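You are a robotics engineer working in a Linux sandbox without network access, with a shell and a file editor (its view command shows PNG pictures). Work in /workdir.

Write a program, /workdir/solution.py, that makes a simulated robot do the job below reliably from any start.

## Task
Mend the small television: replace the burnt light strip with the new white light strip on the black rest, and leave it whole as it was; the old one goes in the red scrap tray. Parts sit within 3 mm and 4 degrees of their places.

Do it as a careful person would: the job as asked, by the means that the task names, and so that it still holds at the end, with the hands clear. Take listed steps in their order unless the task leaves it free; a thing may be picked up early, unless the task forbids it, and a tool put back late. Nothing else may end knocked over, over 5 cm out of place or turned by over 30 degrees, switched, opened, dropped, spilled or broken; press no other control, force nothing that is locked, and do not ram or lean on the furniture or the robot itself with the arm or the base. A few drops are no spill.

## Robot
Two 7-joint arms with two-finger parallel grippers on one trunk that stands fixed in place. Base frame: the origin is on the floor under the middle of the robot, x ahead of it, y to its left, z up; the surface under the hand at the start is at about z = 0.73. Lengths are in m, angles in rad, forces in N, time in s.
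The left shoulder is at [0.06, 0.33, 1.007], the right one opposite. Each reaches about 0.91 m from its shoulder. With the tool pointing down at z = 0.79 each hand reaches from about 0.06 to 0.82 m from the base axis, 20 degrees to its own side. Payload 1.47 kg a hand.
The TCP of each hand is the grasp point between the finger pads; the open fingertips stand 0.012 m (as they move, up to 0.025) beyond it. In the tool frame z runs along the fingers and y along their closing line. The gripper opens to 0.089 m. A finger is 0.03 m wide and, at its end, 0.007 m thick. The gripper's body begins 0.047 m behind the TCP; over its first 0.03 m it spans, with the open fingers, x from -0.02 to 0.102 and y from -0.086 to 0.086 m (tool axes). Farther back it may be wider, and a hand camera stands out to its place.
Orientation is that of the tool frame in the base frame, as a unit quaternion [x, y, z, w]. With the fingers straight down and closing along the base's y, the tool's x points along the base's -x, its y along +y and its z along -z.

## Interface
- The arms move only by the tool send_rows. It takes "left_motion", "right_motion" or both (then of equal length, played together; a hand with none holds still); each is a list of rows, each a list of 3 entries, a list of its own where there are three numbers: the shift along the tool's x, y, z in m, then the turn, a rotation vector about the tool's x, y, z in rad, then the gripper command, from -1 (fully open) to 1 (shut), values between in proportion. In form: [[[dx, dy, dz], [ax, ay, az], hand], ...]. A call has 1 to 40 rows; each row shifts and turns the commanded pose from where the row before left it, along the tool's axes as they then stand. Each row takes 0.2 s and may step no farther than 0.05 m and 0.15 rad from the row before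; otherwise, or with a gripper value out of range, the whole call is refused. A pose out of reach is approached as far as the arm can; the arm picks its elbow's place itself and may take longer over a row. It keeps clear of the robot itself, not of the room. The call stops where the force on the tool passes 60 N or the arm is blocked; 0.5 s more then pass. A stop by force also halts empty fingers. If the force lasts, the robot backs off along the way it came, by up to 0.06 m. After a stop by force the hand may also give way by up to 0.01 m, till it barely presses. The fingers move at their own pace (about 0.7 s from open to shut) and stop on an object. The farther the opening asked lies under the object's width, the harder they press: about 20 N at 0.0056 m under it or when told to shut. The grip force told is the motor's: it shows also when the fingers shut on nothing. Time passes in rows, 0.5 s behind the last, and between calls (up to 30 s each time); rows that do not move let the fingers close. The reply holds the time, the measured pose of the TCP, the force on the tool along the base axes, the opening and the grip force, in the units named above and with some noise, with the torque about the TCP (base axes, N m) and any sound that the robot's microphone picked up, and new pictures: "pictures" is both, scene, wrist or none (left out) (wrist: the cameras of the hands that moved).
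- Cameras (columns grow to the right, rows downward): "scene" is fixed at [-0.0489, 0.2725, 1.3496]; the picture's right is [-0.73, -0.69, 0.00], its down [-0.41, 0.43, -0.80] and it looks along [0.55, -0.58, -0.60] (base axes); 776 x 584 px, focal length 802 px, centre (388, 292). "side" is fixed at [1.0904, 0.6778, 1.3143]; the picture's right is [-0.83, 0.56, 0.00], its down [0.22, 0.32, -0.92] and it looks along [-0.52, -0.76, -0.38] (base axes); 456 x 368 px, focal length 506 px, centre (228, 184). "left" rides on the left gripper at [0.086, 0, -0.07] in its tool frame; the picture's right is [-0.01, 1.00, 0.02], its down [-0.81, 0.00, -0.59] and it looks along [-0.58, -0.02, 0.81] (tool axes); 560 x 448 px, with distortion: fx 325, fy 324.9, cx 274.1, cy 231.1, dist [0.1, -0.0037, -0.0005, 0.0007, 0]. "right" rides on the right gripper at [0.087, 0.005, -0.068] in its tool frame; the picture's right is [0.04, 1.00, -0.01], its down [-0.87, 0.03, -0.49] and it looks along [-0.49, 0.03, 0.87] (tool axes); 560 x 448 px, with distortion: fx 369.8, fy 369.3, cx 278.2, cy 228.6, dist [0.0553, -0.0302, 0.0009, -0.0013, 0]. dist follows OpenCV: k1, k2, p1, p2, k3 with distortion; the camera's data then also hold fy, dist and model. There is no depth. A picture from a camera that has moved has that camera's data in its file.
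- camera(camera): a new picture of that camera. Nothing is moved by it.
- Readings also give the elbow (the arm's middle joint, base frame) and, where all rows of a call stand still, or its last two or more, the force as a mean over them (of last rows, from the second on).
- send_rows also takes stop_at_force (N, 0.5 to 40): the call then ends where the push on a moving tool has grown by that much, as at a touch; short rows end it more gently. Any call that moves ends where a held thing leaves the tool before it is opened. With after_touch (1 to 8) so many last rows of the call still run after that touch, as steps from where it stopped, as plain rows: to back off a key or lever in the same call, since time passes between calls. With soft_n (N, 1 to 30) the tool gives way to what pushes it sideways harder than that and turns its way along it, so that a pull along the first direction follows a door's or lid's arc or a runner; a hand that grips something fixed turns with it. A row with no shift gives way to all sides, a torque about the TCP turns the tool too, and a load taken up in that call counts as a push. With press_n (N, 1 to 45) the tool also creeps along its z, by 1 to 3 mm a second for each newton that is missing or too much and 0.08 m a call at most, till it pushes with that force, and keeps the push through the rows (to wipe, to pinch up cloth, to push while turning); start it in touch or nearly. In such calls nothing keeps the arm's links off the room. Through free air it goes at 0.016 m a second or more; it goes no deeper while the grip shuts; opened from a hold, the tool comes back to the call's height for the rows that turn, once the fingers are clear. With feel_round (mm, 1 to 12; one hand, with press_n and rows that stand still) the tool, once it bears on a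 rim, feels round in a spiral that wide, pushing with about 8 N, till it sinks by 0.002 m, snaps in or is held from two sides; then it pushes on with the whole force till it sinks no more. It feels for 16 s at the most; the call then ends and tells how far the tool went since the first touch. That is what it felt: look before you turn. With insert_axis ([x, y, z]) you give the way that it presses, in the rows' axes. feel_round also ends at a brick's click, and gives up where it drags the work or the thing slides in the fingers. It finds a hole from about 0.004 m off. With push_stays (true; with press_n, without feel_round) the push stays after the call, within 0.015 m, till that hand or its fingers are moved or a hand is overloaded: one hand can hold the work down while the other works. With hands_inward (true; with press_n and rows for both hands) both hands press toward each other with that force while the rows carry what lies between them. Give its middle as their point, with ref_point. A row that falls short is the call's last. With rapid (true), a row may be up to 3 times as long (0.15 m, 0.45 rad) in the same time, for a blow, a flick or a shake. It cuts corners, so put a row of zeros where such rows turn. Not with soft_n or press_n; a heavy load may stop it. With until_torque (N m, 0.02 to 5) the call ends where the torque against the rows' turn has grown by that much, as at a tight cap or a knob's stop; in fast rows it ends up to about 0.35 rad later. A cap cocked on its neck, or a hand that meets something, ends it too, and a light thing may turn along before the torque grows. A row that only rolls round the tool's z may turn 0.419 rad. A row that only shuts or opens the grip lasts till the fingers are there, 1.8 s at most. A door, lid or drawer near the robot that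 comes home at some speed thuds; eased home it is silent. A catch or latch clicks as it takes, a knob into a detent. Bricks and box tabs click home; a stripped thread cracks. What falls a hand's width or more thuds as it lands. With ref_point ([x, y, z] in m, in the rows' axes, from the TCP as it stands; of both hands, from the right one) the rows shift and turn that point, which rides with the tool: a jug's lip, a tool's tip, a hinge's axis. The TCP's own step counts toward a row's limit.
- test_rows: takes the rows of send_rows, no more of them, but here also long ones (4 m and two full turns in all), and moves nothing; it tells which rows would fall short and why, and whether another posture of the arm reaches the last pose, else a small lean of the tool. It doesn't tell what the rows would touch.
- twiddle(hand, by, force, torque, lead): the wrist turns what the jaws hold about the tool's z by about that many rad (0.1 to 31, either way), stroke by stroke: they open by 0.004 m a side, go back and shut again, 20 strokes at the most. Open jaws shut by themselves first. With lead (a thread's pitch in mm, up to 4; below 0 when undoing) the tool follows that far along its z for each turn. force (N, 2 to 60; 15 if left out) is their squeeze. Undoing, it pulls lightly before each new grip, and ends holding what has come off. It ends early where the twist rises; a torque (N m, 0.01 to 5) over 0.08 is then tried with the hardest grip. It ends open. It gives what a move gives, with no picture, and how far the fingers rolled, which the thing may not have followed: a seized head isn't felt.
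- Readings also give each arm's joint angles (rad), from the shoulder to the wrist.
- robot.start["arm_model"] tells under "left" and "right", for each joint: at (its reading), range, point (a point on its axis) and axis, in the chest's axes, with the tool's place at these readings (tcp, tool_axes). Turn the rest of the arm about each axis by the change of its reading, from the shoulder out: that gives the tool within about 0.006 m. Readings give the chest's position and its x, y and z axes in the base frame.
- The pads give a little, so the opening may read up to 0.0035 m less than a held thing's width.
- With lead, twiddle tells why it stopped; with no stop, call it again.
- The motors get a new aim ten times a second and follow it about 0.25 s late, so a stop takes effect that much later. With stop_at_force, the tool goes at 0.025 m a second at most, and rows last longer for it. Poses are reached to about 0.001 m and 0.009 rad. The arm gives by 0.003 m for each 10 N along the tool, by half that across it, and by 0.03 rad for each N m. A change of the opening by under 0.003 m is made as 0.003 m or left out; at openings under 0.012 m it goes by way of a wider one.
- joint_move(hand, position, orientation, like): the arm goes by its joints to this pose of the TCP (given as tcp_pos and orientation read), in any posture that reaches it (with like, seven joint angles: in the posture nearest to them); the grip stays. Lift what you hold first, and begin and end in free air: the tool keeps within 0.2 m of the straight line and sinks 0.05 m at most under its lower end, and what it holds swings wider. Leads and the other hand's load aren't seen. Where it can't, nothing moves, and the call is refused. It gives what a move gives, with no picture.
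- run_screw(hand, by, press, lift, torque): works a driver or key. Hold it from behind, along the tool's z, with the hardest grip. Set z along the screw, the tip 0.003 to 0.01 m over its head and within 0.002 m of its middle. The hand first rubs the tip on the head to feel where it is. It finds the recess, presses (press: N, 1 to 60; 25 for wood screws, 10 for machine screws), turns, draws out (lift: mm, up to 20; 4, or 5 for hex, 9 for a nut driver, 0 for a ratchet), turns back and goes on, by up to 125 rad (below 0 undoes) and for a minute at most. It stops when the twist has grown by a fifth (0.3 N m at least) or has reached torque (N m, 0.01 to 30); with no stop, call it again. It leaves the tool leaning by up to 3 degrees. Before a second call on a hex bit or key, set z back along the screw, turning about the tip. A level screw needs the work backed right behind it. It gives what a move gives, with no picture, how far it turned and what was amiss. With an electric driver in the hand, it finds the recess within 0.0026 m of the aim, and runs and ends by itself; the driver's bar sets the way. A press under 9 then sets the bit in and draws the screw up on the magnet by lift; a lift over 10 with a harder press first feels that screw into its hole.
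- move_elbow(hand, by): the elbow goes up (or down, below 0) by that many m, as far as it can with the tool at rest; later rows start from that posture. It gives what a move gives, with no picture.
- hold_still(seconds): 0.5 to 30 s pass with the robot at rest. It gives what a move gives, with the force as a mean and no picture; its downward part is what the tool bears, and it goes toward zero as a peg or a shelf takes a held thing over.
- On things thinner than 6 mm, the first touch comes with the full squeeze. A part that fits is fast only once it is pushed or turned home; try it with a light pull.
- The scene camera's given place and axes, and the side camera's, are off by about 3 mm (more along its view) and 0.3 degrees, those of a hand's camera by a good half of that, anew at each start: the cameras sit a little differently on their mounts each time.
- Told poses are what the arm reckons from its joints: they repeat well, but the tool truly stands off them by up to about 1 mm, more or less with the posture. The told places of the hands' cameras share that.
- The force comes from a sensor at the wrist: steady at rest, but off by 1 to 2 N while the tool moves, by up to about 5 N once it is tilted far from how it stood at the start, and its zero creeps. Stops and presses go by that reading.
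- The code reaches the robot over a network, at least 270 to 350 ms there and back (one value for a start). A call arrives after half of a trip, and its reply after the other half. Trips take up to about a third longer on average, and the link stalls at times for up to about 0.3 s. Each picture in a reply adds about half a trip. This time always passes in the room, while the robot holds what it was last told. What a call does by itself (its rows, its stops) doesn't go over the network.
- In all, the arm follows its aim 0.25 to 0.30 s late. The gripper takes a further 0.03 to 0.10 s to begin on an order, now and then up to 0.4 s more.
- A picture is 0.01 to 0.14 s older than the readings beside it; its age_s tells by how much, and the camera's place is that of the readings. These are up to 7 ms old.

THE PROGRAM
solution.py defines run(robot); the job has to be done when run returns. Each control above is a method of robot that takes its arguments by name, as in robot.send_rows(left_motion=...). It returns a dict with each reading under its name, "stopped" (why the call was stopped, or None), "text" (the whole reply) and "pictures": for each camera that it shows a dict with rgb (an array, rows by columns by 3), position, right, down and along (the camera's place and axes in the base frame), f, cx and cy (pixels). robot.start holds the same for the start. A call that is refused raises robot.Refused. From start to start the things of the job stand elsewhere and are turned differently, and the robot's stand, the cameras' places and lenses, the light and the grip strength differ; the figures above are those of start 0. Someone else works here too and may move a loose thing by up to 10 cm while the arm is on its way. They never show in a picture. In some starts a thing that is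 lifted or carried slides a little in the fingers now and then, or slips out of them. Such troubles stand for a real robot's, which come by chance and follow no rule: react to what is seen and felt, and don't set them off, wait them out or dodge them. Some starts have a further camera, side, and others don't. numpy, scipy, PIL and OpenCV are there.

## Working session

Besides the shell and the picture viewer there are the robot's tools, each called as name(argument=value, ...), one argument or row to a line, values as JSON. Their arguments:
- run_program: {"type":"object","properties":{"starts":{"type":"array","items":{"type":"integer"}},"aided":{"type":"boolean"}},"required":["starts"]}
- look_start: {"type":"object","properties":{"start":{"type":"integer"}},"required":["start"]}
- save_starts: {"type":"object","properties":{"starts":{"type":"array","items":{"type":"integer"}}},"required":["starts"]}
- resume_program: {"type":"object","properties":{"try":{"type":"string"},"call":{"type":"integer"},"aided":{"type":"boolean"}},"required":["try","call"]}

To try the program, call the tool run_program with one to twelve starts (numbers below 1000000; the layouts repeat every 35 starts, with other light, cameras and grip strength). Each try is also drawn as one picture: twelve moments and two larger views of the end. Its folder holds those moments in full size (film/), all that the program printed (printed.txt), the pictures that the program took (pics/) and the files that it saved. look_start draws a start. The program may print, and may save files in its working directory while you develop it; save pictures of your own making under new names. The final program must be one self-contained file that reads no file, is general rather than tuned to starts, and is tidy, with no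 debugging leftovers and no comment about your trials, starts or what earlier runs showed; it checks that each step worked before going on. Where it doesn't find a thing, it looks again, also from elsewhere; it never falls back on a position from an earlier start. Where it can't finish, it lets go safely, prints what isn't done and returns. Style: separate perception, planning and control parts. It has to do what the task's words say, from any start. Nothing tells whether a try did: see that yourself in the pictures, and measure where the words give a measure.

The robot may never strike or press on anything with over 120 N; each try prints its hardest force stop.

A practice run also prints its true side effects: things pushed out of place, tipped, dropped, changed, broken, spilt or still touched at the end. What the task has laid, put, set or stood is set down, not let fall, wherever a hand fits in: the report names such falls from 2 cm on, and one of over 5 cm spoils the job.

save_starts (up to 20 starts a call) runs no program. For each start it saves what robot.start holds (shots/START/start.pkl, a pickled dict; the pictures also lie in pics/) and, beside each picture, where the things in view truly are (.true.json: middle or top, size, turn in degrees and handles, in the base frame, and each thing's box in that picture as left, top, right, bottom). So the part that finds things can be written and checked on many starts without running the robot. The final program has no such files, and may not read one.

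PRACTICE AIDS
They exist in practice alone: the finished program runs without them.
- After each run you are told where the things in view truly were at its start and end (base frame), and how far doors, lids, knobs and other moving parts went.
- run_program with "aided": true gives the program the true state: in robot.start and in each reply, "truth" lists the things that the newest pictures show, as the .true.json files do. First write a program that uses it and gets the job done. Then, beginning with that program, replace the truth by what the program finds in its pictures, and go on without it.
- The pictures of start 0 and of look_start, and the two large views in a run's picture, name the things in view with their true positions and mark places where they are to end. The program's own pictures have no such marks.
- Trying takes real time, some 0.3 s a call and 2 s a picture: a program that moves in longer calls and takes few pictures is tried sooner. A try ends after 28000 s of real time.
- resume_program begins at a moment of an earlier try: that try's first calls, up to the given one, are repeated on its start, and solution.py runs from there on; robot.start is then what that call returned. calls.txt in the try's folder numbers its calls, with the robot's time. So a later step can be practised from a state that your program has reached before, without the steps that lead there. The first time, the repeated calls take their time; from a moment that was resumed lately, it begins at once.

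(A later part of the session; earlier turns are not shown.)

```bash
cd /workdir; sed -E 's/ q3=.{4,5} q7=[-0-9.]+//' runs/043_start52/log.txt | cut -c1-140 | grep -E "saw|MISSED|short|touch|TROUBLE|r21|r6" | head -60
```

```text
     saw case [ 0.6911 -0.1033  0.7772] [-8.1 -0.  -0. ] size 0.9961 n98 1.00 moved [-0.1 -0.5  0.2] ERR [ 0.1 -0.3  0.3] -0.1
     saw post [ 0.6791 -0.1822  0.7516] [-8.1 -0.  -0. ] size 0.9961 n38 1.00 moved [-0.4 -0.1 -0. ] ERR [ 0.1 -0.2  0.7] 0.9
  220 send_ r6 t475 p[0.7221, -0.1531, 0.7955] F[-0.1, 0.1, 0.3] w0.0140 
  222 send_ r11 t478 p[0.7224, -0.1532, 0.7885] F[0.3, 0.0, 1.1] w0.0140 ['touch']
     short post 6.5
  225 send_ r11 t483 p[0.7248, -0.1533, 0.7886] F[0.2, 0.1, 0.8] w0.0140 ['touch']
     short post 6.6
  228 send_ r11 t487 p[0.7209, -0.1522, 0.7884] F[0.4, 0.0, 1.2] w0.0140 ['touch']
     short post 6.4
  231 send_ r11 t492 p[0.7231, -0.151, 0.7888] F[-0.2, -0.1, 1.3] w0.0140 ['touch']
     short post 6.8
  234 send_ r11 t496 p[0.7227, -0.155, 0.7885] F[0.4, 0.1, 1.3] w0.0140 ['touch']
     short post 6.5
  237 send_ r11 t501 p[0.7244, -0.1513, 0.7889] F[0.2, 0.0, 0.6] w0.0140 ['touch']
     short post 6.9
  240 send_ r11 t505 p[0.7205, -0.1548, 0.789] F[0.3, 0.4, 0.5] w0.0140 ['touch']
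     short post 7.0
  243 send_ r11 t510 p[0.7239, -0.1547, 0.7887] F[0.4, 0.3, 0.6] w0.0140 ['touch']
     short post 6.7
  246 send_ r11 t514 p[0.7216, -0.1509, 0.7885] F[0.2, -0.2, 0.9] w0.0140 ['touch']
     short post 6.5
  249 send_ r11 t519 p[0.7228, -0.1529, 0.7885] F[0.3, -0.1, 0.9] w0.0140 ['touch']
     short post 6.5
  251 send_ r21 t525 p[0.7225, -0.153, 0.7975] F[0.13, 0.1, 0.13] w0.0140 
  252 send_ r6 t527 p[0.6791, -0.1824, 0.7957] F[0.3, 0.0, 0.4] w0.0140 
  254 send_ r15 t532 p[0.6793, -0.1822, 0.7802] F[0.1, 0.1, 0.5] w0.0140 ['touch']
     short post 0.2
     saw post [ 0.6793 -0.1826  0.7514] [-8.  -0.1 -0. ] size 0.9961 n38 1.00 moved [ 0.2 -0.5 -0. ] ERR [ 0.3 -0.6  0.5] 1.0
TROUBLE press on the second post -> the post doesn't go into its seat
     saw case [ 0.6909 -0.1031  0.7774] [-8.1  0.   0. ] size 0.9961 n108 1.00 moved [-0.1  0.2  0.1] ERR [-0.1 -0.1  0.5] -0.1
     saw post [ 0.6793 -0.1825  0.7514] [-8.  -0.1 -0. ] size 0.9961 n37 0.93 moved [-0.   0.1  0. ] ERR [ 0.3 -0.5  0.5] 1.0
  266 send_ r6 t554 p[0.7214, -0.1523, 0.7948] F[0.2, 0.0, -0.1] w0.0140 
  268 send_ r11 t557 p[0.7233, -0.1521, 0.7885] F[0.2, 0.0, 0.9] w0.0140 ['touch']
     short post 6.3
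  271 send_ r11 t562 p[0.7246, -0.153, 0.7885] F[0.3, 0.2, 0.9] w0.0140 ['touch']
     short post 6.3
  274 send_ r11 t566 p[0.721, -0.1517, 0.7884] F[0.9, -0.2, 1.3] w0.0140 ['touch']
     short post 6.2
  277 send_ r11 t571 p[0.7234, -0.1506, 0.7891] F[0.3, 0.1, 0.6] w0.0140 ['touch']
     short post 6.9
  280 send_ r11 t576 p[0.7228, -0.1546, 0.7884] F[0.3, 0.0, 1.1] w0.0140 ['touch']
     short post 6.2
  281 send_ r21 t581 p[0.7227, -0.1546, 0.788] F[-0.11, -0.41, 3.84] w0.0140 
  282 send_ r21 t586 p[0.7225, -0.1548, 0.7874] F[0.72, 0.71, 3.99] w0.0140 
  283 send_ r21 t591 p[0.7237, -0.1537, 0.7872] F[0.32, 0.85, 6.37] w0.0140 
  284 send_ r21 t596 p[0.7233, -0.1534, 0.7869] F[-1.68, 0.35, 9.22] w0.0140 
  285 send_ r21 t601 p[0.7232, -0.1533, 0.7867] F[-3.17, -0.13, 10.73] w0.0140 
  286 send_ r21 t606 p[0.7227, -0.153, 0.7862] F[-2.05, -0.01, 12.61] w0.0140 
  287 send_ r6 t608 p[0.7223, -0.1533, 0.7875] F[0.77, 0.41, 2.86] w0.0140 
     saw case [ 0.6915 -0.1027  0.7777] [-8.1 -0.   0. ] size 0.9961 n128 0.97 moved [0.6 0.4 0.4] ERR [0.5 0.3 0.8] -0.1
     MISSED post [ 0.7227 -0.1524  0.757 ] [-8.1  0.   0. ] size 0.9961 n0 0.00 moved [0. 0. 0.] ERR [ 7.7 11.6  7.1] -54.1
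     MISSED post [ 0.7159 -0.1617  0.7518] [-8.1  0.   0. ] size 0.9961 n14 0.29 moved [-0.5  1.   0. ] ERR [0.9 2.3 2. ] -54.1
     saw case [ 0.6907 -0.1034  0.7779] [-8.2 -0.   0. ] size 0.9961 n203 0.99 moved [-0.8 -0.7  0.2] ERR [-0.3 -0.4  1. ] -0.2
TROUBLE press on the second post -> no hand can get at the post
TROUBLE press on the second post -> no hand can stand the post up again
TROUBLE press on the second post -> no hand can stand the post up again
TROUBLE press on the second post -> no hand can stand the post up again
```

```bash
cd /workdir && wc -l src/*.py && cat build.py
```

```text
   141 src/10_geometry.py
   235 src/20_view.py
   246 src/30_parts.py
   252 src/35_finding.py
   492 src/40_planning.py
   119 src/50_control.py
   442 src/60_skills.py
   261 src/70_job.py
  2188 total
"""build.py [final] | [resume RUN STEP [CALL]] [stop STEP] [extra FILE]"""
import sys,glob,re
a=sys.argv[1:]
s='\n\n\n'.join(open(f).read().strip('\n') for f in sorted(glob.glob('/workdir/src/*.py')))+'\n'
if 'final' not in a:
    res=None
    if 'resume' in a:
        i=a.index('resume'); run,step=a[i+1],int(a[i+2])
        call=int(a[i+3]) if len(a)>i+3 and a[i+3].isdigit() else min(int(re.findall(r'_(\d+)\.pkl',f)[0]) for f in glob.glob(f'/workdir/runs/{run}/state{step}_*.pkl'))
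        res=(run,step,call); print(res)
    if 'extra' in a: s+=open(a[a.index('extra')+1]).read()
    s+=f"\nDROPS,NDROPS={(eval(a[a.index('drops')+1]),int(a[a.index('drops')+2])) if 'drops' in a else (None,0)}"
    s+=f"\nRESUME={res}\nSTOP={int(a[a.index('stop')+1]) if 'stop' in a else None}\n"+open('/workdir/dev/tail.py').read()
open('/workdir/solution.py','w').write(s)
```

```bash
cd /workdir && cat src/60_skills.py
```

```text
# =============================================================================
# Skills: each joins perception, planning and control, and raises Trouble if it didn't work
# =============================================================================

TWISTS = (0.12, -0.12) * 4 + (0,)    # they break a post's friction on its pin
FEELING_OFFSETS = 0.002 * np.array([(0, 0), (1, 0), (-1, 0), (0, 1), (0, -1), (1, 1), (-1, -1), (1, -1), (-1, 1), (0, 0)])


@dataclass
class Hold:
    hand: str
    part: Part
    grip: np.ndarray    # the tool's pose in the part's frame


def required(result, complaint):
    if result is None:
        raise Trouble(complaint)
    return result


def lies_at(part, place):
    distance, angle = difference(part.pose, place)
    return distance < 0.005 and angle < 0.03


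class Worker:
    def __init__(self, robot):
        self.hands = Hands(robot)
        self.planner = Planner(robot.start, self.hands)
        self.bench = self.hold = None

    def use(self, bench, views):
        self.bench = bench
        bench.map_mat(views)
        self.planner.use(bench)

    def idle_hands(self):
        return [hand for hand in HANDS if not (self.hold and self.hold.hand == hand)]

    # --- Going places ---

    def go(self, hand, *poses, step=0.035):
        if self.hands.move(hand, *poses, step=step):
            raise Trouble(f"the {hand} hand was stopped on its way")

    def travel(self, hand, target, opening=None, has_priority=True):
        """Bring an empty hand to a pose, over the parts and past the other arm."""
        opening = self.hands.asked_openings[hand] if opening is None else opening
        route = self.planner.route(hand, target, opening, self.planner.body(OTHER[hand]))
        if route is None and has_priority and not self.hold:
            wished = required(self.planner.route(hand, target, opening), f"the {hand} hand has no way to its place")
            self.draw_back(OTHER[hand], wished.swept)
            route = self.planner.route(hand, target, opening, self.planner.body(OTHER[hand]))
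        required(route, f"the {hand} hand has no free way")
        if difference(self.hands.aims[hand], route.leave)[0] > 0.005:
            self.go(hand, route.leave)
        self.hands.set_opening(hand, opening)
        if any(self.hands.swing(hand, *station) for station in route.stations):
            raise Trouble(f"the {hand} hand was stopped on its way")
        if max(difference(self.hands.aims[hand], target)) > 0.004:
            self.go(hand, target)

    def draw_back(self, hand, room):
        """Have an idle hand leave a room as best it can; whether it is clear of it."""
        if gap_between(room, self.planner.body(hand)) < ARM_GAP:
            pose = self.planner.waiting_pose(hand, room)
            if pose is not None:
                self.travel(hand, pose, has_priority=False)
        return gap_between(room, self.planner.body(hand)) >= ARM_GAP

    def make_way(self, hand, swept):
        """Have an idle hand leave the room that the other arm is about to sweep."""
        if not self.draw_back(hand, swept):
            raise Trouble(f"the {hand} hand can't make way")

    # --- Looking ---

    def look(self, camera):
        view = self.hands.look(camera)
        for hand in HANDS:
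            if hand != camera:
                view.hide_balls(self.planner.body(hand))
        return view

    def choose_view(self, points, hands=None, keep_out=NOTHING, unlike=()):
        """An idle hand, and a pose from which it can see these points."""
        if self.hold:
            keep_out = np.vstack([self.planner.body(self.hold.hand), keep_out])
        choice = self.planner.viewpoint(hands or self.idle_hands(), points, keep_out, unlike)
        return required(choice, "no camera can get a view")

    def look_from(self, hand, tool):
        self.travel(hand, tool)
        return self.look(hand)

    def view_of(self, points, **wishes):
        return self.look_from(*self.choose_view(points, **wishes))

    def freedom(self, part):
        if isinstance(part, (Post, Tray)):
            return LEVEL_AT_HEIGHT + ANY_SIZE * isinstance(part, Tray)
        return LEVEL if part in self.bench.in_set and not isinstance(part, Panel) else ANY_POSE

    def track(self, part, view, partly=False, radius=0.03, leniency=0.05):
        """Update a part's pose if the view shows it at or near the place where it is thought to be."""
        sighting = best_sighting(part, [view], [part.pose], self.freedom(part), 0.006, leniency, partly)
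        pose = sighting.pose if sighting else self.scan(part, [view], part.pose, radius)
        if pose is not None:
            self.bench.note(part, pose)
        return pose is not None

    def scan(self, part, views, near, radius, leniency=0.0):
        """Search pictures for a part within a radius; its pose, or None."""
        sighting = hunt(part, views, self.bench.guesses(part, views, near, radius), self.freedom(part), leniency)
        return sighting and facing(sighting.pose, near)

    def locate(self, part):
        """Find a part anew: round its last place from two sides, then all over the mat."""
        if isinstance(part, Post):
            return self.locate_post(part)
        last = self.bench.on_table(part, self.bench.case.pose) if part.pose is None else part.pose
        round_set = [self.bench.on_table(part, self.bench.case.pose @ shift(x, y))
                     for x, y in ((-0.17, 0), (-0.15, -0.25), (-0.15, 0.25), (0.03, -0.28), (0.03, 0.3))]
        eyes = []
        for place in [last, last] + round_set:
            with contextlib.suppress(Trouble):
                view = self.view_of(part.corners(place, margin=0.07), unlike=eyes[-1:])
                near = pose_of(last[:3, :3], (*place[:2, 3], last[2, 3]))
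                pose = self.scan(part, [view], near, 0.2 if eyes else 0.12, leniency=0.2)
                eyes.append(view.eye)
                if pose is not None:
                    pose = self.scan(part, [self.view_of(part.corners(pose, margin=0.02))], pose, 0.08)
                if pose is not None:
                    return self.bench.note(part, pose)
        raise Trouble(f"the {part.name} is nowhere to be seen")

    def locate_post(self, post):
        """Find a stray post in the case, and see from two sides how it lies."""
        def middle_in(view):
            guesses = self.bench.guesses(post, [view], post.pose, np.inf)
            nearest = min(guesses, key=lambda guess: difference(guess, post.pose)[0], default=None)
            if nearest is None:
                self.planner.vain_eyes.append(view.eye)
            return apply(required(nearest, "the post is nowhere to be seen"), post.middle)

        self.bench.take_from_set(post)
        post.pose = level(middle_in(self.inspect(self.bench.case)) - post.middle, yaw_of(post.pose))
        hand, tool = self.choose_view(post.corners(margin=0.03))
        first = self.look_from(hand, tool)
        views = first, self.view_of(post.corners(margin=0.03), hands=[hand], unlike=[first.eye])
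        post.pose = measure_post(post, views, [middle_in(view) for view in views])

    def inspect(self, part):
        """Have an idle hand see exactly where a part is; returns the view."""
        view = self.view_of(part.corners(margin=0.015))
        if not self.track(part, view):
            self.locate(part)
            view = self.view_of(part.corners(margin=0.015))
        return view

    # --- Taking parts ---

    def hover(self, part, choose, opening):
        """Bring a hand to just above a part and take a last look. `choose` gives the hand, its pose on the part
        and whatever else; it is asked again whenever the part turns out to lie elsewhere."""
        for leniency in (0.05, 0.1, 0.2, 0.3):
            choice = required(choose(), f"no hand can get at the {part.name}")
            (hand, grip), planned = choice[:2], part.pose
            self.make_way(OTHER[hand], self.planner.bodies_at(hand, [planned @ grip, raised(planned @ grip, HOVER)], opening))
            self.travel(hand, raised(planned @ grip, HOVER), opening)
            self.hands.tare(hand)
            view, case = self.look(hand), self.bench.case
            if not isinstance(part, Panel) and case.covers(planned[:3, 3]) and not self.track(case, view):
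                self.locate(case)
            elif not self.track(part, view, partly=True, leniency=leniency):
                self.locate(part)
            elif np.all(difference(planned, part.pose) < np.array([0.01, 0.1])):
                self.make_way(OTHER[hand], self.planner.bodies_at(hand, [part.pose @ grip], opening))
                return choice
        raise Trouble(f"the {part.name} doesn't show where it was seen before")

    def pick(self, part, choose):
        choice = self.hover(part, choose, open_width(part))
        self.grasp(part, *choice[:2])
        return choice

    def grasp(self, part, hand, grip):
        """Feel the way down to a grip from above it, and shut the fingers."""
        target = part.pose @ grip
        is_panel = isinstance(part, Panel)    # its low frame needs the fingers right on its sheet
        deeper = 0.006 if is_panel else 0.001 * len(self.planner.tried_grips) * isinstance(part, Strip)
        self.planner.tried_grips.append(target)
        self.go(hand, raised(target, 0.018))
        if self.hands.touch(hand, raised(target, -deeper), force=2.5) or self.hands.load(hand) < -1.5:
            if self.hands.tool(hand)[2, 3] > target[2, 3] + 0.004:
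                raise Trouble(f"something keeps the fingers from the {part.name}")
            self.go(hand, raised(target, self.hands.tool(hand)[2, 3] - target[2, 3] + 0.0015))
        self.hands.set_opening(hand, 0.0)
        self.hold = Hold(hand, part, grip)
        if not is_panel:
            self.hold.grip = inverse(part.pose) @ raised(target, self.hands.tool(hand)[2, 3] - target[2, 3])
        self.hands.heard()
        self.check_hold()

    def is_holding(self):
        return -0.004 < self.hands.opening(self.hold.hand) - self.hold.part.grip_width < 0.005

    def check_hold(self):
        """Bring the held part's pose up to date; if it isn't held, see where it lies."""
        hand, part, grip = vars(self.hold).values()
        pose = self.hands.aims[hand] @ inverse(grip)
        if not self.is_holding():
            part.pose = self.bench.fallen(part, pose)
            self.release()
            self.locate(part)
            raise Trouble(f"the {part.name} isn't between the fingers")
        part.pose = pose

    def twist_off(self):
        """Draw the held post gently off its pin with quick twists to and fro. It is free once it has risen
        and pulls no more; else it is eased back and False is returned."""
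        hand, post, grip = vars(self.hold).values()
        seated, start = post.pose, self.hands.aims[hand]
        for height in np.minimum(np.arange(0.005, 0.02, 0.001), 0.011):
            self.hands.strain({hand: [raised(seated, height) @ turn(Z, angle) @ grip for angle in TWISTS]})
            if self.hands.tool(hand)[2, 3] > start[2, 3] + 0.0045 and self.hands.load(hand) < 1.2:
                self.check_hold()
                self.bench.take_from_set(post)
                return True
        self.hands.strain({hand: [start]}, rows=6)
        return False

    def lift_off(self):
        """Raise the held screen off the case, its far side a little ahead and giving way to any sideways push first,
        so that it doesn't wedge. If it pulls with much more than its weight, it is eased back and False is returned."""
        hand, screen, grip = vars(self.hold).values()
        start = self.hands.aims[hand]
        held_side = np.sign(grip[0, 3]) * screen.pose[:3, 0]
        aim = turn_about(screen.pose[:3, 3] + screen.half[0] * held_side, np.cross(Z, held_side), 0.035) @ start
        for stage in range(30):
            sideways = self.hands.force(hand)[:2]
            aim = shift(*0.0005 * sideways, 0.003 if np.linalg.norm(sideways) < 0.9 else 0.0008) @ aim
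            self.hands.strain({hand: [aim]})
            if not self.is_holding() or aim[2, 3] > start[2, 3] + 0.029:
                break
            if stage >= 3 and self.hands.load(hand) > 5.5:
                self.hands.strain({hand: [start]}, rows=6)
                return False
        self.check_hold()
        return True

    def pry(self, prop, outward):
        """Draw the held corner of the screen up against the other hand's prop; whether the catch let go."""
        hand, screen, _ = vars(self.hold).values()
        helper, start = OTHER[hand], self.hands.aims[hand]
        waiting, near = (screen.pose @ pose for pose in approach_to(prop, outward))
        outward, corner = screen.pose[:3, :3] @ outward, screen.pose[:3, :2] @ np.sign(prop[:2, 3])
        self.travel(helper, waiting, 0.0)
        try:
            self.go(helper, near, step=0.02)
            self.hands.touch(helper, shift(*-0.014 * outward) @ near, force=2.5, step=0.001)
            propped, up, down = self.hands.aims[helper], 0.006, 0.0
            for stage in range(20):
                squeeze = (0.0015 + 0.001 * stage) * outward
                peeled = turn(np.cross(corner, Z), 0.025 + 0.0015 * stage) @ start
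                self.hands.strain({hand: [pose_of(peeled[:3, :3], start[:3, 3] + squeeze + up * Z)],
                                   helper: [shift(*-squeeze - down * Z) @ propped]}, rows=2 if stage else 4)
                rise, slid = self.hands.tool(hand)[2, 3] - start[2, 3], propped[2, 3] - self.hands.tool(helper)[2, 3]
                if "pop" in self.hands.heard():
                    return True
                if stage > 2 and rise > 0.004 and self.hands.load(hand) < 3.5:    # it was loose already
                    return self.hands.opening(hand) > screen.grip_width / 2
                # The corner is kept a little off the table, and the prop at the verge of sliding.
                up += 0.001 + 0.7 * (0.0045 - rise)
                down += 0.0008 + 0.5 * (0.0004 * stage - slid)
            return False
        finally:
            risen = raised(start, max(0.002, self.hands.tool(hand)[2, 3] - start[2, 3]))
            self.hands.strain({hand: [risen], helper: [near]}, rows=5)
            self.hands.move(helper, waiting, step=0.02)

    # --- Moving and placing parts ---

    def move_held(self, *poses, step=0.025):
        """Move the held part through these poses."""
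        hand, part, grip = vars(self.hold).values()
        self.make_way(OTHER[hand], self.planner.carry_room(hand, part, grip, list(poses)))
        self.bench.take_from_set(part)
        stopped = self.hands.move(hand, *(pose @ grip for pose in poses), step=step)
        self.check_hold()
        if stopped:
            raise Trouble(f"the {part.name} was stopped on its way")

    def carry(self, goal):
        """Bring the held part to just above a place."""
        part = self.hold.part
        self.move_held(raised(part.pose, 0.004), raised(part.pose, 0.01), *self.planner.carry_path(part, goal))

    def see(self, part, view, close_up=False):
        """Take a part's pose from a view; with a strip also that of the case, of which a close-up may show too little."""
        if isinstance(part, Strip) and not self.track(self.bench.case, view, partly=True) and not close_up:
            raise Trouble("the case isn't where it was")
        if not self.track(part, view):
            self.planner.vain_eyes.append(view.eye)
            raise Trouble(f"the {part.name} doesn't show where it should be")

    def see_held(self, view, close_up=False):
        """Take from a view how the part sits in the fingers."""
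        hand, part, _ = vars(self.hold).values()
        self.see(part, view, close_up)
        self.hold.grip = inverse(part.pose) @ self.hands.tool(hand)

    def lower(self, goal):
        """Lower the held part until it bears, and tell how far above the goal that is."""
        hand, part, grip = vars(self.hold).values()
        self.hands.touch(hand, raised(goal @ grip, -0.006))
        self.check_hold()
        return part.pose[2, 3] - goal[2, 3]

    def set_down(self, place):
        """Lay the held part down in a place and see that it lies there; returns the hand, which is then above it."""
        hand, part, _ = vars(self.hold).values()
        if not part.covers(place[:3, 3]) or tilt_of(part.pose) > 0.03:
            self.carry(place)
        self.move_held(raised(place, max(0.012, part.pose[2, 3] - place[2, 3])), step=0.012)
        if self.lower(place) > 0.008:
            raise Trouble(f"something lies where the {part.name} is to go")
        part.pose = place
        self.release()
        if not self.track(part, self.look(hand), partly=True):
            self.inspect(part)
        if difference(part.pose, place)[0] > 0.02:
            raise Trouble(f"the {part.name} doesn't lie where it was put")
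        return hand

    def stand_up(self, post, place):
        """Stand a toppled post in a place."""
        hand, grip, goal = required(self.planner.righting(post, place), "no hand can stand the post up again")
        self.make_way(OTHER[hand], self.planner.carry_room(hand, post, grip, [post.pose]))
        self.travel(hand, raised(post.pose @ grip, HOVER), open_width(post))
        self.hands.tare(hand)
        self.grasp(post, hand, grip)
        self.move_held(raised(post.pose, 0.025), raised(goal, 0.025), raised(goal, 0.008))
        self.lower(goal)
        self.release()
        self.locate(post)
        if tilt_of(post.pose) > 0.1:
            raise Trouble("the post doesn't stand")

    def insert(self, seat, entry, slack, camera=None):
        """Lower the held part into a seat, given in the case's frame. It enters at the height `entry`, and is in once
        it bears lower than `slack`. A camera lines it up first; if it lands on top, it is tried a little aside."""
        case, part, misjudged = self.bench.case, self.hold.part, 0.0
        for offset in FEELING_OFFSETS:
            aim = seat @ shift(*offset)
            for gap in (0.007, 0.004) if camera else ():
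                self.move_held(raised(case.pose @ aim, entry + gap), step=0.008)
                self.see_held(self.look(camera), close_up=True)
            self.move_held(raised(case.pose @ aim, entry + 0.003), step=0.005)
            short = self.lower(case.pose @ aim)
            if short < slack + misjudged:
                return
            misjudged = np.clip(short - entry + 0.0002, misjudged, 0.001)    # landing on top tells the true height
            self.move_held(raised(part.pose, max(entry - short, 0) + 0.004), step=0.004)
        raise Trouble(f"the {part.name} doesn't go into its seat")

    def leave_in_seat(self, seat, camera):
        """Let go of an inserted part, and see that it lies in its seat."""
        case, part = self.bench.case, self.hold.part
        self.release()
        self.see(part, self.look(camera))
        if not lies_at(part, case.pose @ seat):
            raise Trouble(f"the {part.name} doesn't lie in its seat")
        self.bench.put_in_set(part, seat)

    @contextlib.contextmanager
    def or_put_back(self):
        """If what is done with the held part fails, it goes back to where it lay."""
        origin = self.hold.part.pose
        try:
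            yield
        except Trouble:
            if self.hold and (not isinstance(self.hold.part, Post) or self.twist_off()):
                self.set_down(origin)
            raise

    def press(self, hand, most_force, stroke):
        """Press down harder and harder, and ease off again; whether a catch was heard to take.
        `stroke` turns each deeper pose into the poses to go through."""
        start, clicked = self.hands.aims[hand], "snap" in self.hands.heard()
        for _ in range(30):
            if clicked or -self.hands.load(hand) > most_force or self.hands.tool(hand)[2, 3] < start[2, 3] - 0.007:
                break
            self.hands.strain({hand: stroke(raised(self.hands.aims[hand], -0.002))})
            clicked = "snap" in self.hands.heard()
        self.hands.strain({hand: [raised(start, self.hands.tool(hand)[2, 3] - start[2, 3])]}, rows=3)
        return clicked

    def twist_on(self):
        """Work the held post onto its pin, giving way sideways, as hard as the grip allows; whether it clicked."""
        hand, post, _ = vars(self.hold).values()

        def stroke(deeper):
            eased = shift(*0.0003 * self.hands.force(hand)[:2]) @ deeper
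            return [turn_about(post.pose[:3, 3], Z, angle) @ eased for angle in TWISTS]
        clicked = self.press(hand, 12.0, stroke)
        self.check_hold()
        return clicked

    def push_home(self, part, spot):
        """Press on a spot of a part with shut fingertips till it clicks."""
        hand, pose = self.hover(part, lambda: self.planner.fingertip_on(part, spot), 0.0)
        target = part.pose @ pose
        self.go(hand, raised(target, 0.014))
        self.hands.touch(hand, raised(target, -0.008))
        clicked = self.press(hand, 55.0, lambda deeper: [deeper])
        self.go(hand, raised(target, HOVER))
        if not clicked:
            raise Trouble(f"the {part.name} doesn't click")

    def release(self):
        hand, part, _ = vars(self.hold).values()
        self.hold = None
        self.hands.set_opening(hand, open_width(part))
        self.go(hand, raised(self.hands.aims[hand], 0.02), raised(self.hands.aims[hand], HOVER))

    def let_go(self):
        """Set down whatever is held, right where it is."""
        if self.hold:
            with contextlib.suppress(Trouble):
                part = self.hold.part
                self.lower(raised(part.pose, self.bench.table - part.corners()[:, 2].min()))
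                self.release()

    def stand_back(self):
        """Let go, and take both hands well away from the parts and from each other."""
        self.let_go()
        for hand in self.idle_hands() if self.bench else ():
            with contextlib.suppress(Trouble):
                self.travel(hand, self.planner.resting_pose(hand))
```

```bash
cd /workdir && cat src/70_job.py src/50_control.py
```

```text
# =============================================================================
# The job
# =============================================================================

ATTEMPTS = 5    # at each step


class Repair(Worker):
    """Each step can be begun again from wherever a failed attempt has left the parts."""

    def __init__(self, robot):
        super().__init__(robot)
        self.survey = [View(picture, self.hands.tool(name), FULL_OPENING, self.hands.mount_errors[name])
                       if name in HANDS else View(picture) for name, picture in robot.start["pictures"].items()]
        self.latched = True
        self.side = None    # of the burnt strip

    def steps(self):
        return [("find the television", self.find_set),
                ("find the new strip and the scrap tray", self.find_loose_parts),
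                ("take off the screen", self.take_off_screen),
                ("take off the diffuser", self.take_off_diffuser),
                ("tell which strip is burnt", self.find_burnt_strip),
                ("pull the first post", functools.partial(self.pull_post, 1)),
                ("pull the second post", functools.partial(self.pull_post, -1)),
                ("put the burnt strip in the scrap tray", self.scrap_old_strip),
                ("fit the new strip", self.fit_new_strip),
                ("press on the first post", functools.partial(self.refit_post, 1)),
                ("press on the second post", functools.partial(self.refit_post, -1)),
                ("put back the diffuser", self.refit_diffuser),
                ("put back the screen", self.refit_screen),
                ("click the screen home", self.click_screen)]

    # --- Surveying ---

    def find_set(self):
        sightings = [spot_screen(view, shift(0.55, 0, 0.79), 0.6) for view in self.survey]
        if not any(sightings):
            self.look_round()
            raise Trouble("no camera shows it")
        rough = max(filter(None, sightings), key=lambda sighting: sighting.support * sighting.share)
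        self.use(Bench(rough.pose, rough.growth), self.survey)
        hand, tool = self.choose_view(self.bench.screen.corners(margin=0.04))
        views = [self.look_from(hand, tool)]
        aside = self.planner.sidestep(hand, self.bench.screen.corners(margin=0.015))
        if aside is not None:
            views.append(self.look_from(hand, aside))
        exact = measure_screen(views, rough.pose) if aside is not None else None
        if exact is None or exact.share < 0.92 - 0.05 * len(self.planner.vain_eyes):    # a lamp's glare can spoil an edge
            self.survey = views + [self.look("scene")]
            self.planner.vain_eyes.append(views[0].eye)
            raise Trouble("it can't be measured from here")
        self.survey += views + [self.look("scene")]
        self.use(Bench(exact.pose, exact.growth), self.survey)

    def look_round(self):
        """Begin the survey afresh, with both hands a little higher and turned."""
        for hand in HANDS:
            unwinding = np.sign(self.hands.joints(hand)[6]) * SIDE[hand]
            self.hands.move(hand, raised(self.hands.aims[hand], 0.02) @ turn(Z, 0.8 * unwinding))
        self.survey = [self.look(camera) for camera in ("scene", *HANDS)]

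    def find_loose_parts(self):
        bench = self.bench
        for part, rest_height in ((bench.new_strip, 0.012), (bench.tray, 0.0)):
            near = raised(bench.on_table(part, bench.case.pose @ shift(-0.1)), rest_height)
            for views in ([view for view in self.survey if view.tool is not None], self.survey[:1]):
                if part.pose is None:
                    part.pose = self.scan(part, views, near, 0.4, leniency=0.05)
            if part.pose is None:
                self.locate(part)

    # --- Taking apart ---

    def take_off_screen(self):
        bench, screen = self.bench, self.bench.screen
        if self.latched:
            self.unlatch_screen()
        elif bench.diffuser.pose is not None:    # the screen may have dragged it along
            view = self.view_of(bench.diffuser.corners(margin=0.05))
            view.hide(screen.corners(margin=0.01))
            self.track(bench.diffuser, view, radius=0.08)
        for side in (1, -1):
            if not self.planner.parking(screen):
                beside = bench.on_table(screen, bench.case.pose @ shift(-0.05, side * 0.3))
                self.survey.append(self.view_of(screen.corners(beside, margin=0.04)))
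                self.use(bench, self.survey)
        _, _, place = self.pick(screen, lambda: self.planner.parking(screen))
        if overlap(screen.corners(), bench.case.corners()):
            self.latched = not self.lift_off()
            if self.latched:
                raise Trouble("its catch still holds")
            bench.put_in_set(bench.diffuser, shift(z=bench.diffuser.seat_height))
        self.set_down(place)

    def unlatch_screen(self):
        screen = self.bench.screen
        hand, _, prop, outward = required(self.planner.pry(), "the hands can't get at it")
        self.travel(OTHER[hand], screen.pose @ approach_to(prop, outward)[0], 0.0)
        _, _, prop, outward = self.pick(screen, self.planner.pry)
        self.latched = not self.pry(prop, outward)
        self.let_go()
        if self.latched:
            raise Trouble("its catch doesn't let go")

    def take_off_diffuser(self):
        diffuser, screen = self.bench.diffuser, self.bench.screen
        if not overlap(diffuser.corners(), screen.corners()):
            self.inspect(screen)
        _, _, place = self.pick(diffuser, lambda: self.planner.parking(diffuser))
        self.set_down(place)

    def find_burnt_strip(self):
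        bench, case = self.bench, self.bench.case
        view = self.inspect(case)
        redness = {side: bench.old_strip.shade([view], case.pose @ case.seat(side), REDNESS) for side in (-1, 1)}
        self.side = max(redness, key=redness.get)
        if not redness[self.side] > redness[-self.side] + 0.1:
            self.planner.vain_eyes.append(view.eye)
            raise Trouble("both strips look alike from here")
        bench.put_in_set(bench.old_strip, case.seat(self.side))
        bench.put_in_set(case.strip, case.seat(-self.side))
        for (side, end), post in bench.posts.items():
            bench.put_in_set(post, case.pin(side, end))

    def pull_post(self, end):
        case, post = self.bench.case, self.bench.posts[self.side, end]
        if tilt_of(post.pose) > 0.1:
            self.stand_up(post, case.pose @ case.lane(end))
        self.pick(post, lambda: self.planner.grip(post, case.pose @ case.lane(end)))
        if not self.twist_off():
            raise Trouble("it doesn't come off")
        hand = self.set_down(case.pose @ case.lane(end))
        if not self.track(case, self.look(hand)):    # the twisting may have turned it
            self.inspect(case)
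        self.bench.put_in_set(post, inverse(case.pose) @ post.pose)

    def scrap_old_strip(self):
        strip, tray = self.bench.old_strip, self.bench.tray

        def place():
            return facing(raised(tray.pose, -tray.depth - strip.bottom), strip.pose)

        if self.is_scrapped():
            return
        hand, _ = self.pick(strip, lambda: self.planner.grip(strip, place()))
        self.bench.case.filled_seats = (-self.side,)
        self.carry(place())
        view = self.look(hand)
        view.hide(strip.corners(margin=0.003))
        if not self.track(tray, view, partly=True):
            self.locate(tray)
        self.set_down(place())
        if not self.is_scrapped():
            raise Trouble("it doesn't lie in the tray")

    def is_scrapped(self):
        strip, tray = self.bench.old_strip, self.bench.tray
        self.inspect(tray)
        if strip not in self.bench.in_set:
            self.inspect(strip)
        return tray.covers(strip.corners()) and strip.corners()[:, 2].max() < tray.pose[2, 3] + 0.003

    # --- Putting together ---

    def fit_new_strip(self):
        strip, case = self.bench.new_strip, self.bench.case
        seat = case.seat(self.side)
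        strip.pose = facing(strip.pose, case.pose)
        self.inspect(case)
        hand, _ = self.pick(strip, lambda: self.planner.grip(strip, case.pose @ seat))
        strip.outline_shows = False
        with self.or_put_back():
            self.carry(case.pose @ seat)
            self.see_held(self.look(hand))
            self.insert(seat, case.pin_height, slack=0.0025, camera=hand)
        self.leave_in_seat(seat, hand)
        case.filled_seats = (-1, 1)

    def refit_post(self, end):
        case, post = self.bench.case, self.bench.posts[self.side, end]
        pin = case.pin(self.side, end)
        if tilt_of(post.pose) > 0.1 or not post.covers((case.pose @ case.lane(end))[:3, 3]):
            self.pull_post(end)
        self.pick(post, lambda: self.planner.grip(post, case.pose @ pin))
        with self.or_put_back():
            self.carry(case.pose @ pin)
            self.insert(pin, case.pin_height, slack=case.pin_height - 0.0008)
        clicked = self.twist_on()
        self.release()
        if not clicked:
            self.bench.put_in_set(post, raised(pin, case.pin_height / 2))
            self.push_home(post, post.top * Z)
        self.bench.put_in_set(post, pin)

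    def refit_diffuser(self):
        diffuser = self.bench.diffuser
        if not self.is_seated(diffuser, or_else=self.take_off_diffuser):
            self.refit_panel(diffuser, self.bench.case, diffuser.seat_height, slack=0.002)

    def refit_screen(self):
        screen, diffuser = self.bench.screen, self.bench.diffuser
        if not self.is_seated(screen, or_else=self.take_off_screen):
            self.refit_panel(screen, diffuser, screen.seat_height - diffuser.seat_height, slack=0.004)

    def is_seated(self, panel, or_else):
        """Whether a panel lies in its seat. If it lies amiss on the case, `or_else` is done."""
        case, seat = self.bench.case, shift(z=panel.seat_height)
        if overlap(panel.corners(), case.corners()):
            self.inspect(panel)
            if lies_at(panel, case.pose @ seat):
                self.bench.put_in_set(panel, seat)
                return True
            or_else()
        return False

    def refit_panel(self, panel, base, height, slack):
        """Lay a panel into its seat, at this height on a base. The other hand's camera sees first the base and then
        the held panel from one and the same pose, so that its errors drop out."""
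        planned = raised(base.pose, height)
        hand, grip = required(self.planner.grip(panel, planned), f"no hand can get at the {panel.name}")
        self.travel(hand, raised(panel.pose @ grip, HOVER), open_width(panel))
        both = np.vstack([base.corners(margin=0.005), panel.corners(raised(planned, 0.025), margin=0.005)])
        carrying = self.planner.carry_room(hand, panel, grip, [planned, raised(planned, 0.03)])
        watcher, lookout = self.choose_view(both, [OTHER[hand]], carrying)
        view = self.look_from(watcher, lookout)
        self.planner.vain_eyes.append(view.eye)    # should this attempt fail
        if not self.track(base, view):
            self.locate(base)
        place = raised(level(base.pose[:3, 3], yaw_of(base.pose)), height)
        if difference(place, planned)[0] > 0.012:
            raise Trouble(f"the {base.name} has been moved")
        seat = inverse(self.bench.case.pose) @ place
        self.pick(panel, lambda: self.planner.grip(panel, place, hands=[hand]))
        with self.or_put_back():
            self.carry(place)
            self.see_held(self.look_from(watcher, lookout))
            self.insert(seat, -panel.bottom - height, slack, watcher)
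        self.leave_in_seat(seat, watcher)

    def click_screen(self):
        self.push_home(self.bench.screen, -self.bench.screen.depth * Z)


def run(robot):
    repair = Repair(robot)
    steps = repair.steps()
    for index, (name, step) in enumerate(steps):
        repair.planner.forget_attempts()
        for _ in range(ATTEMPTS):
            try:
                step()
                break
            except (Trouble, robot.Refused) as trouble:
                print(f"Couldn't {name}: {trouble}.")
                repair.stand_back()
        else:
            print("Not done:", "; ".join(name for name, _ in steps[index:]))
            return
    repair.stand_back()

# =============================================================================
# Control
# =============================================================================

class Hands:
    """Moves, grips and pictures. Rows count from the commanded pose, so that pose is kept track of as `aims`.

    Each move returns whether it was stopped.
    """
    MOST_ROWS = 40

    def __init__(self, robot):
        self.robot, self.readings = robot, dict(robot.start)
        self.aims = {hand: self.tool(hand) for hand in HANDS}
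        self.asked_openings = dict.fromkeys(HANDS, FULL_OPENING)
        self.zero_forces, self.sounds = {hand: np.zeros(3) for hand in HANDS}, ""
        pictures = robot.start["pictures"]
        self.mounts = {hand: inverse(self.tool(hand)) @ View(pictures[hand]).camera for hand in HANDS}
        self.mount_errors = {hand: measure_mount_error([pictures[hand]], [self.tool(hand)])[0] for hand in HANDS}

    def tool(self, hand):
        rotation = Rotation.from_quat(self.readings[f"{hand}_orientation"]).as_matrix()
        return pose_of(rotation, self.readings[f"{hand}_tcp_pos"])

    def joints(self, hand):
        return np.array(self.readings[f"{hand}_joint angles"])

    def opening(self, hand):
        return float(np.clip(self.readings[f"{hand}_gripper_width"], 0, FULL_OPENING))

    def force(self, hand):
        """The force on a hand, counted from the last `tare`."""
        return self.readings.get(f"{hand}_mean force", self.readings[f"{hand}_ft_force"]) - self.zero_forces[hand]

    def load(self, hand):
        return -self.force(hand)[2]

    def tare(self, hand):
        self.zero_forces[hand] += self.force(hand)

    def heard(self):
        """The sounds since this was last asked."""
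        sounds, self.sounds = self.sounds, ""
        return sounds

    def look(self, camera):
        reply = self.robot.camera(camera=camera)
        self.sounds += str(reply.get("heard", ""))
        picture = reply["pictures"][camera]
        if camera not in HANDS:
            return View(picture)
        tool = View(picture).camera @ inverse(self.mounts[camera])
        return View(picture, tool, self.opening(camera), self.mount_errors[camera])

    def move(self, hand, *poses, step=0.035, **options):
        """Go through the poses in straight lines, `step` m a row at the most."""
        path = [self.aims[hand]]
        for pose in poses:
            length, angle = difference(path[-1], pose)
            path += steps_between(path[-1], pose, int(max(length / step, angle / 0.12)) + 1)[1:]
        stopped = self._send({hand: path}, **options) or difference(path[-1], self.tool(hand))[0] > 0.005
        # The joints' play scatters the readings round the aim, so a free hand's aim follows them only by half.
        self.aims[hand] = between(path[-1], self.tool(hand), 1.0 if stopped else 0.5)
        return stopped

    def touch(self, hand, pose, force=4.0, step=0.0015):
        """Creep toward a pose until something resists with this force."""
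        start = self.aims[hand]
        stopped = self.move(hand, pose, step=step, stop_at_force=force)
        if stopped:
            way, gone = pose[:3, 3] - start[:3, 3], self.tool(hand)[:3, 3] - start[:3, 3]
            self.aims[hand] = between(start, pose, gone @ way / (way @ way))
        return stopped

    def strain(self, ways, rows=2):
        """Lead the aims of hands that are held back by what they touch through poses, and let the forces settle."""
        paths = {hand: [self.aims[hand]] for hand in ways}
        for hand, poses in ways.items():
            for pose in poses:
                paths[hand] += steps_between(paths[hand][-1], pose, rows)[1:]
        stopped = self._send({hand: path + path[-1:] * 3 for hand, path in paths.items()})
        self.aims.update({hand: self.tool(hand) if stopped else path[-1] for hand, path in paths.items()})
        return stopped

    def swing(self, hand, pose, posture):
        """Go to a pose by the joints, or else in a straight line."""
        try:
            reply = self.robot.joint_move(hand=hand, position=pose[:3, 3].tolist(), like=posture.tolist(),
                                          orientation=Rotation.from_matrix(pose[:3, :3]).as_quat().tolist())
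        except self.robot.Refused:
            return self.move(hand, pose)
        stopped = self._note(reply)
        self.aims[hand] = self.tool(hand) if stopped else pose
        return stopped

    def set_opening(self, hand, opening):
        if abs(opening - self.asked_openings[hand]) > 0.002:
            self.asked_openings[hand] = opening
            self._send({hand: [self.aims[hand]] * 3})

    def _rows(self, hand, path):
        command = float(np.clip(1 - 2 * self.asked_openings[hand] / FULL_OPENING, -1, 1))
        changes = (inverse(before) @ after for before, after in zip(path, path[1:]))
        return [[change[:3, 3].round(7).tolist(), rotation_vector(change).round(7).tolist(), command] for change in changes]

    def _send(self, paths, **options):
        for first in range(0, max(map(len, paths.values())) - 1, self.MOST_ROWS):
            motions = {f"{hand}_motion": self._rows(hand, path[first:first + self.MOST_ROWS + 1])
                       for hand, path in paths.items()}
            if self._note(self.robot.send_rows(**motions, **options)):
                return True
        return False

    def _note(self, reply):
        self.readings = {key: value for key, value in self.readings.items() if "mean force" not in key}
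        self.readings.update(reply)
        self.sounds += str(reply.get("heard", ""))
        return bool(reply["stopped"])
```

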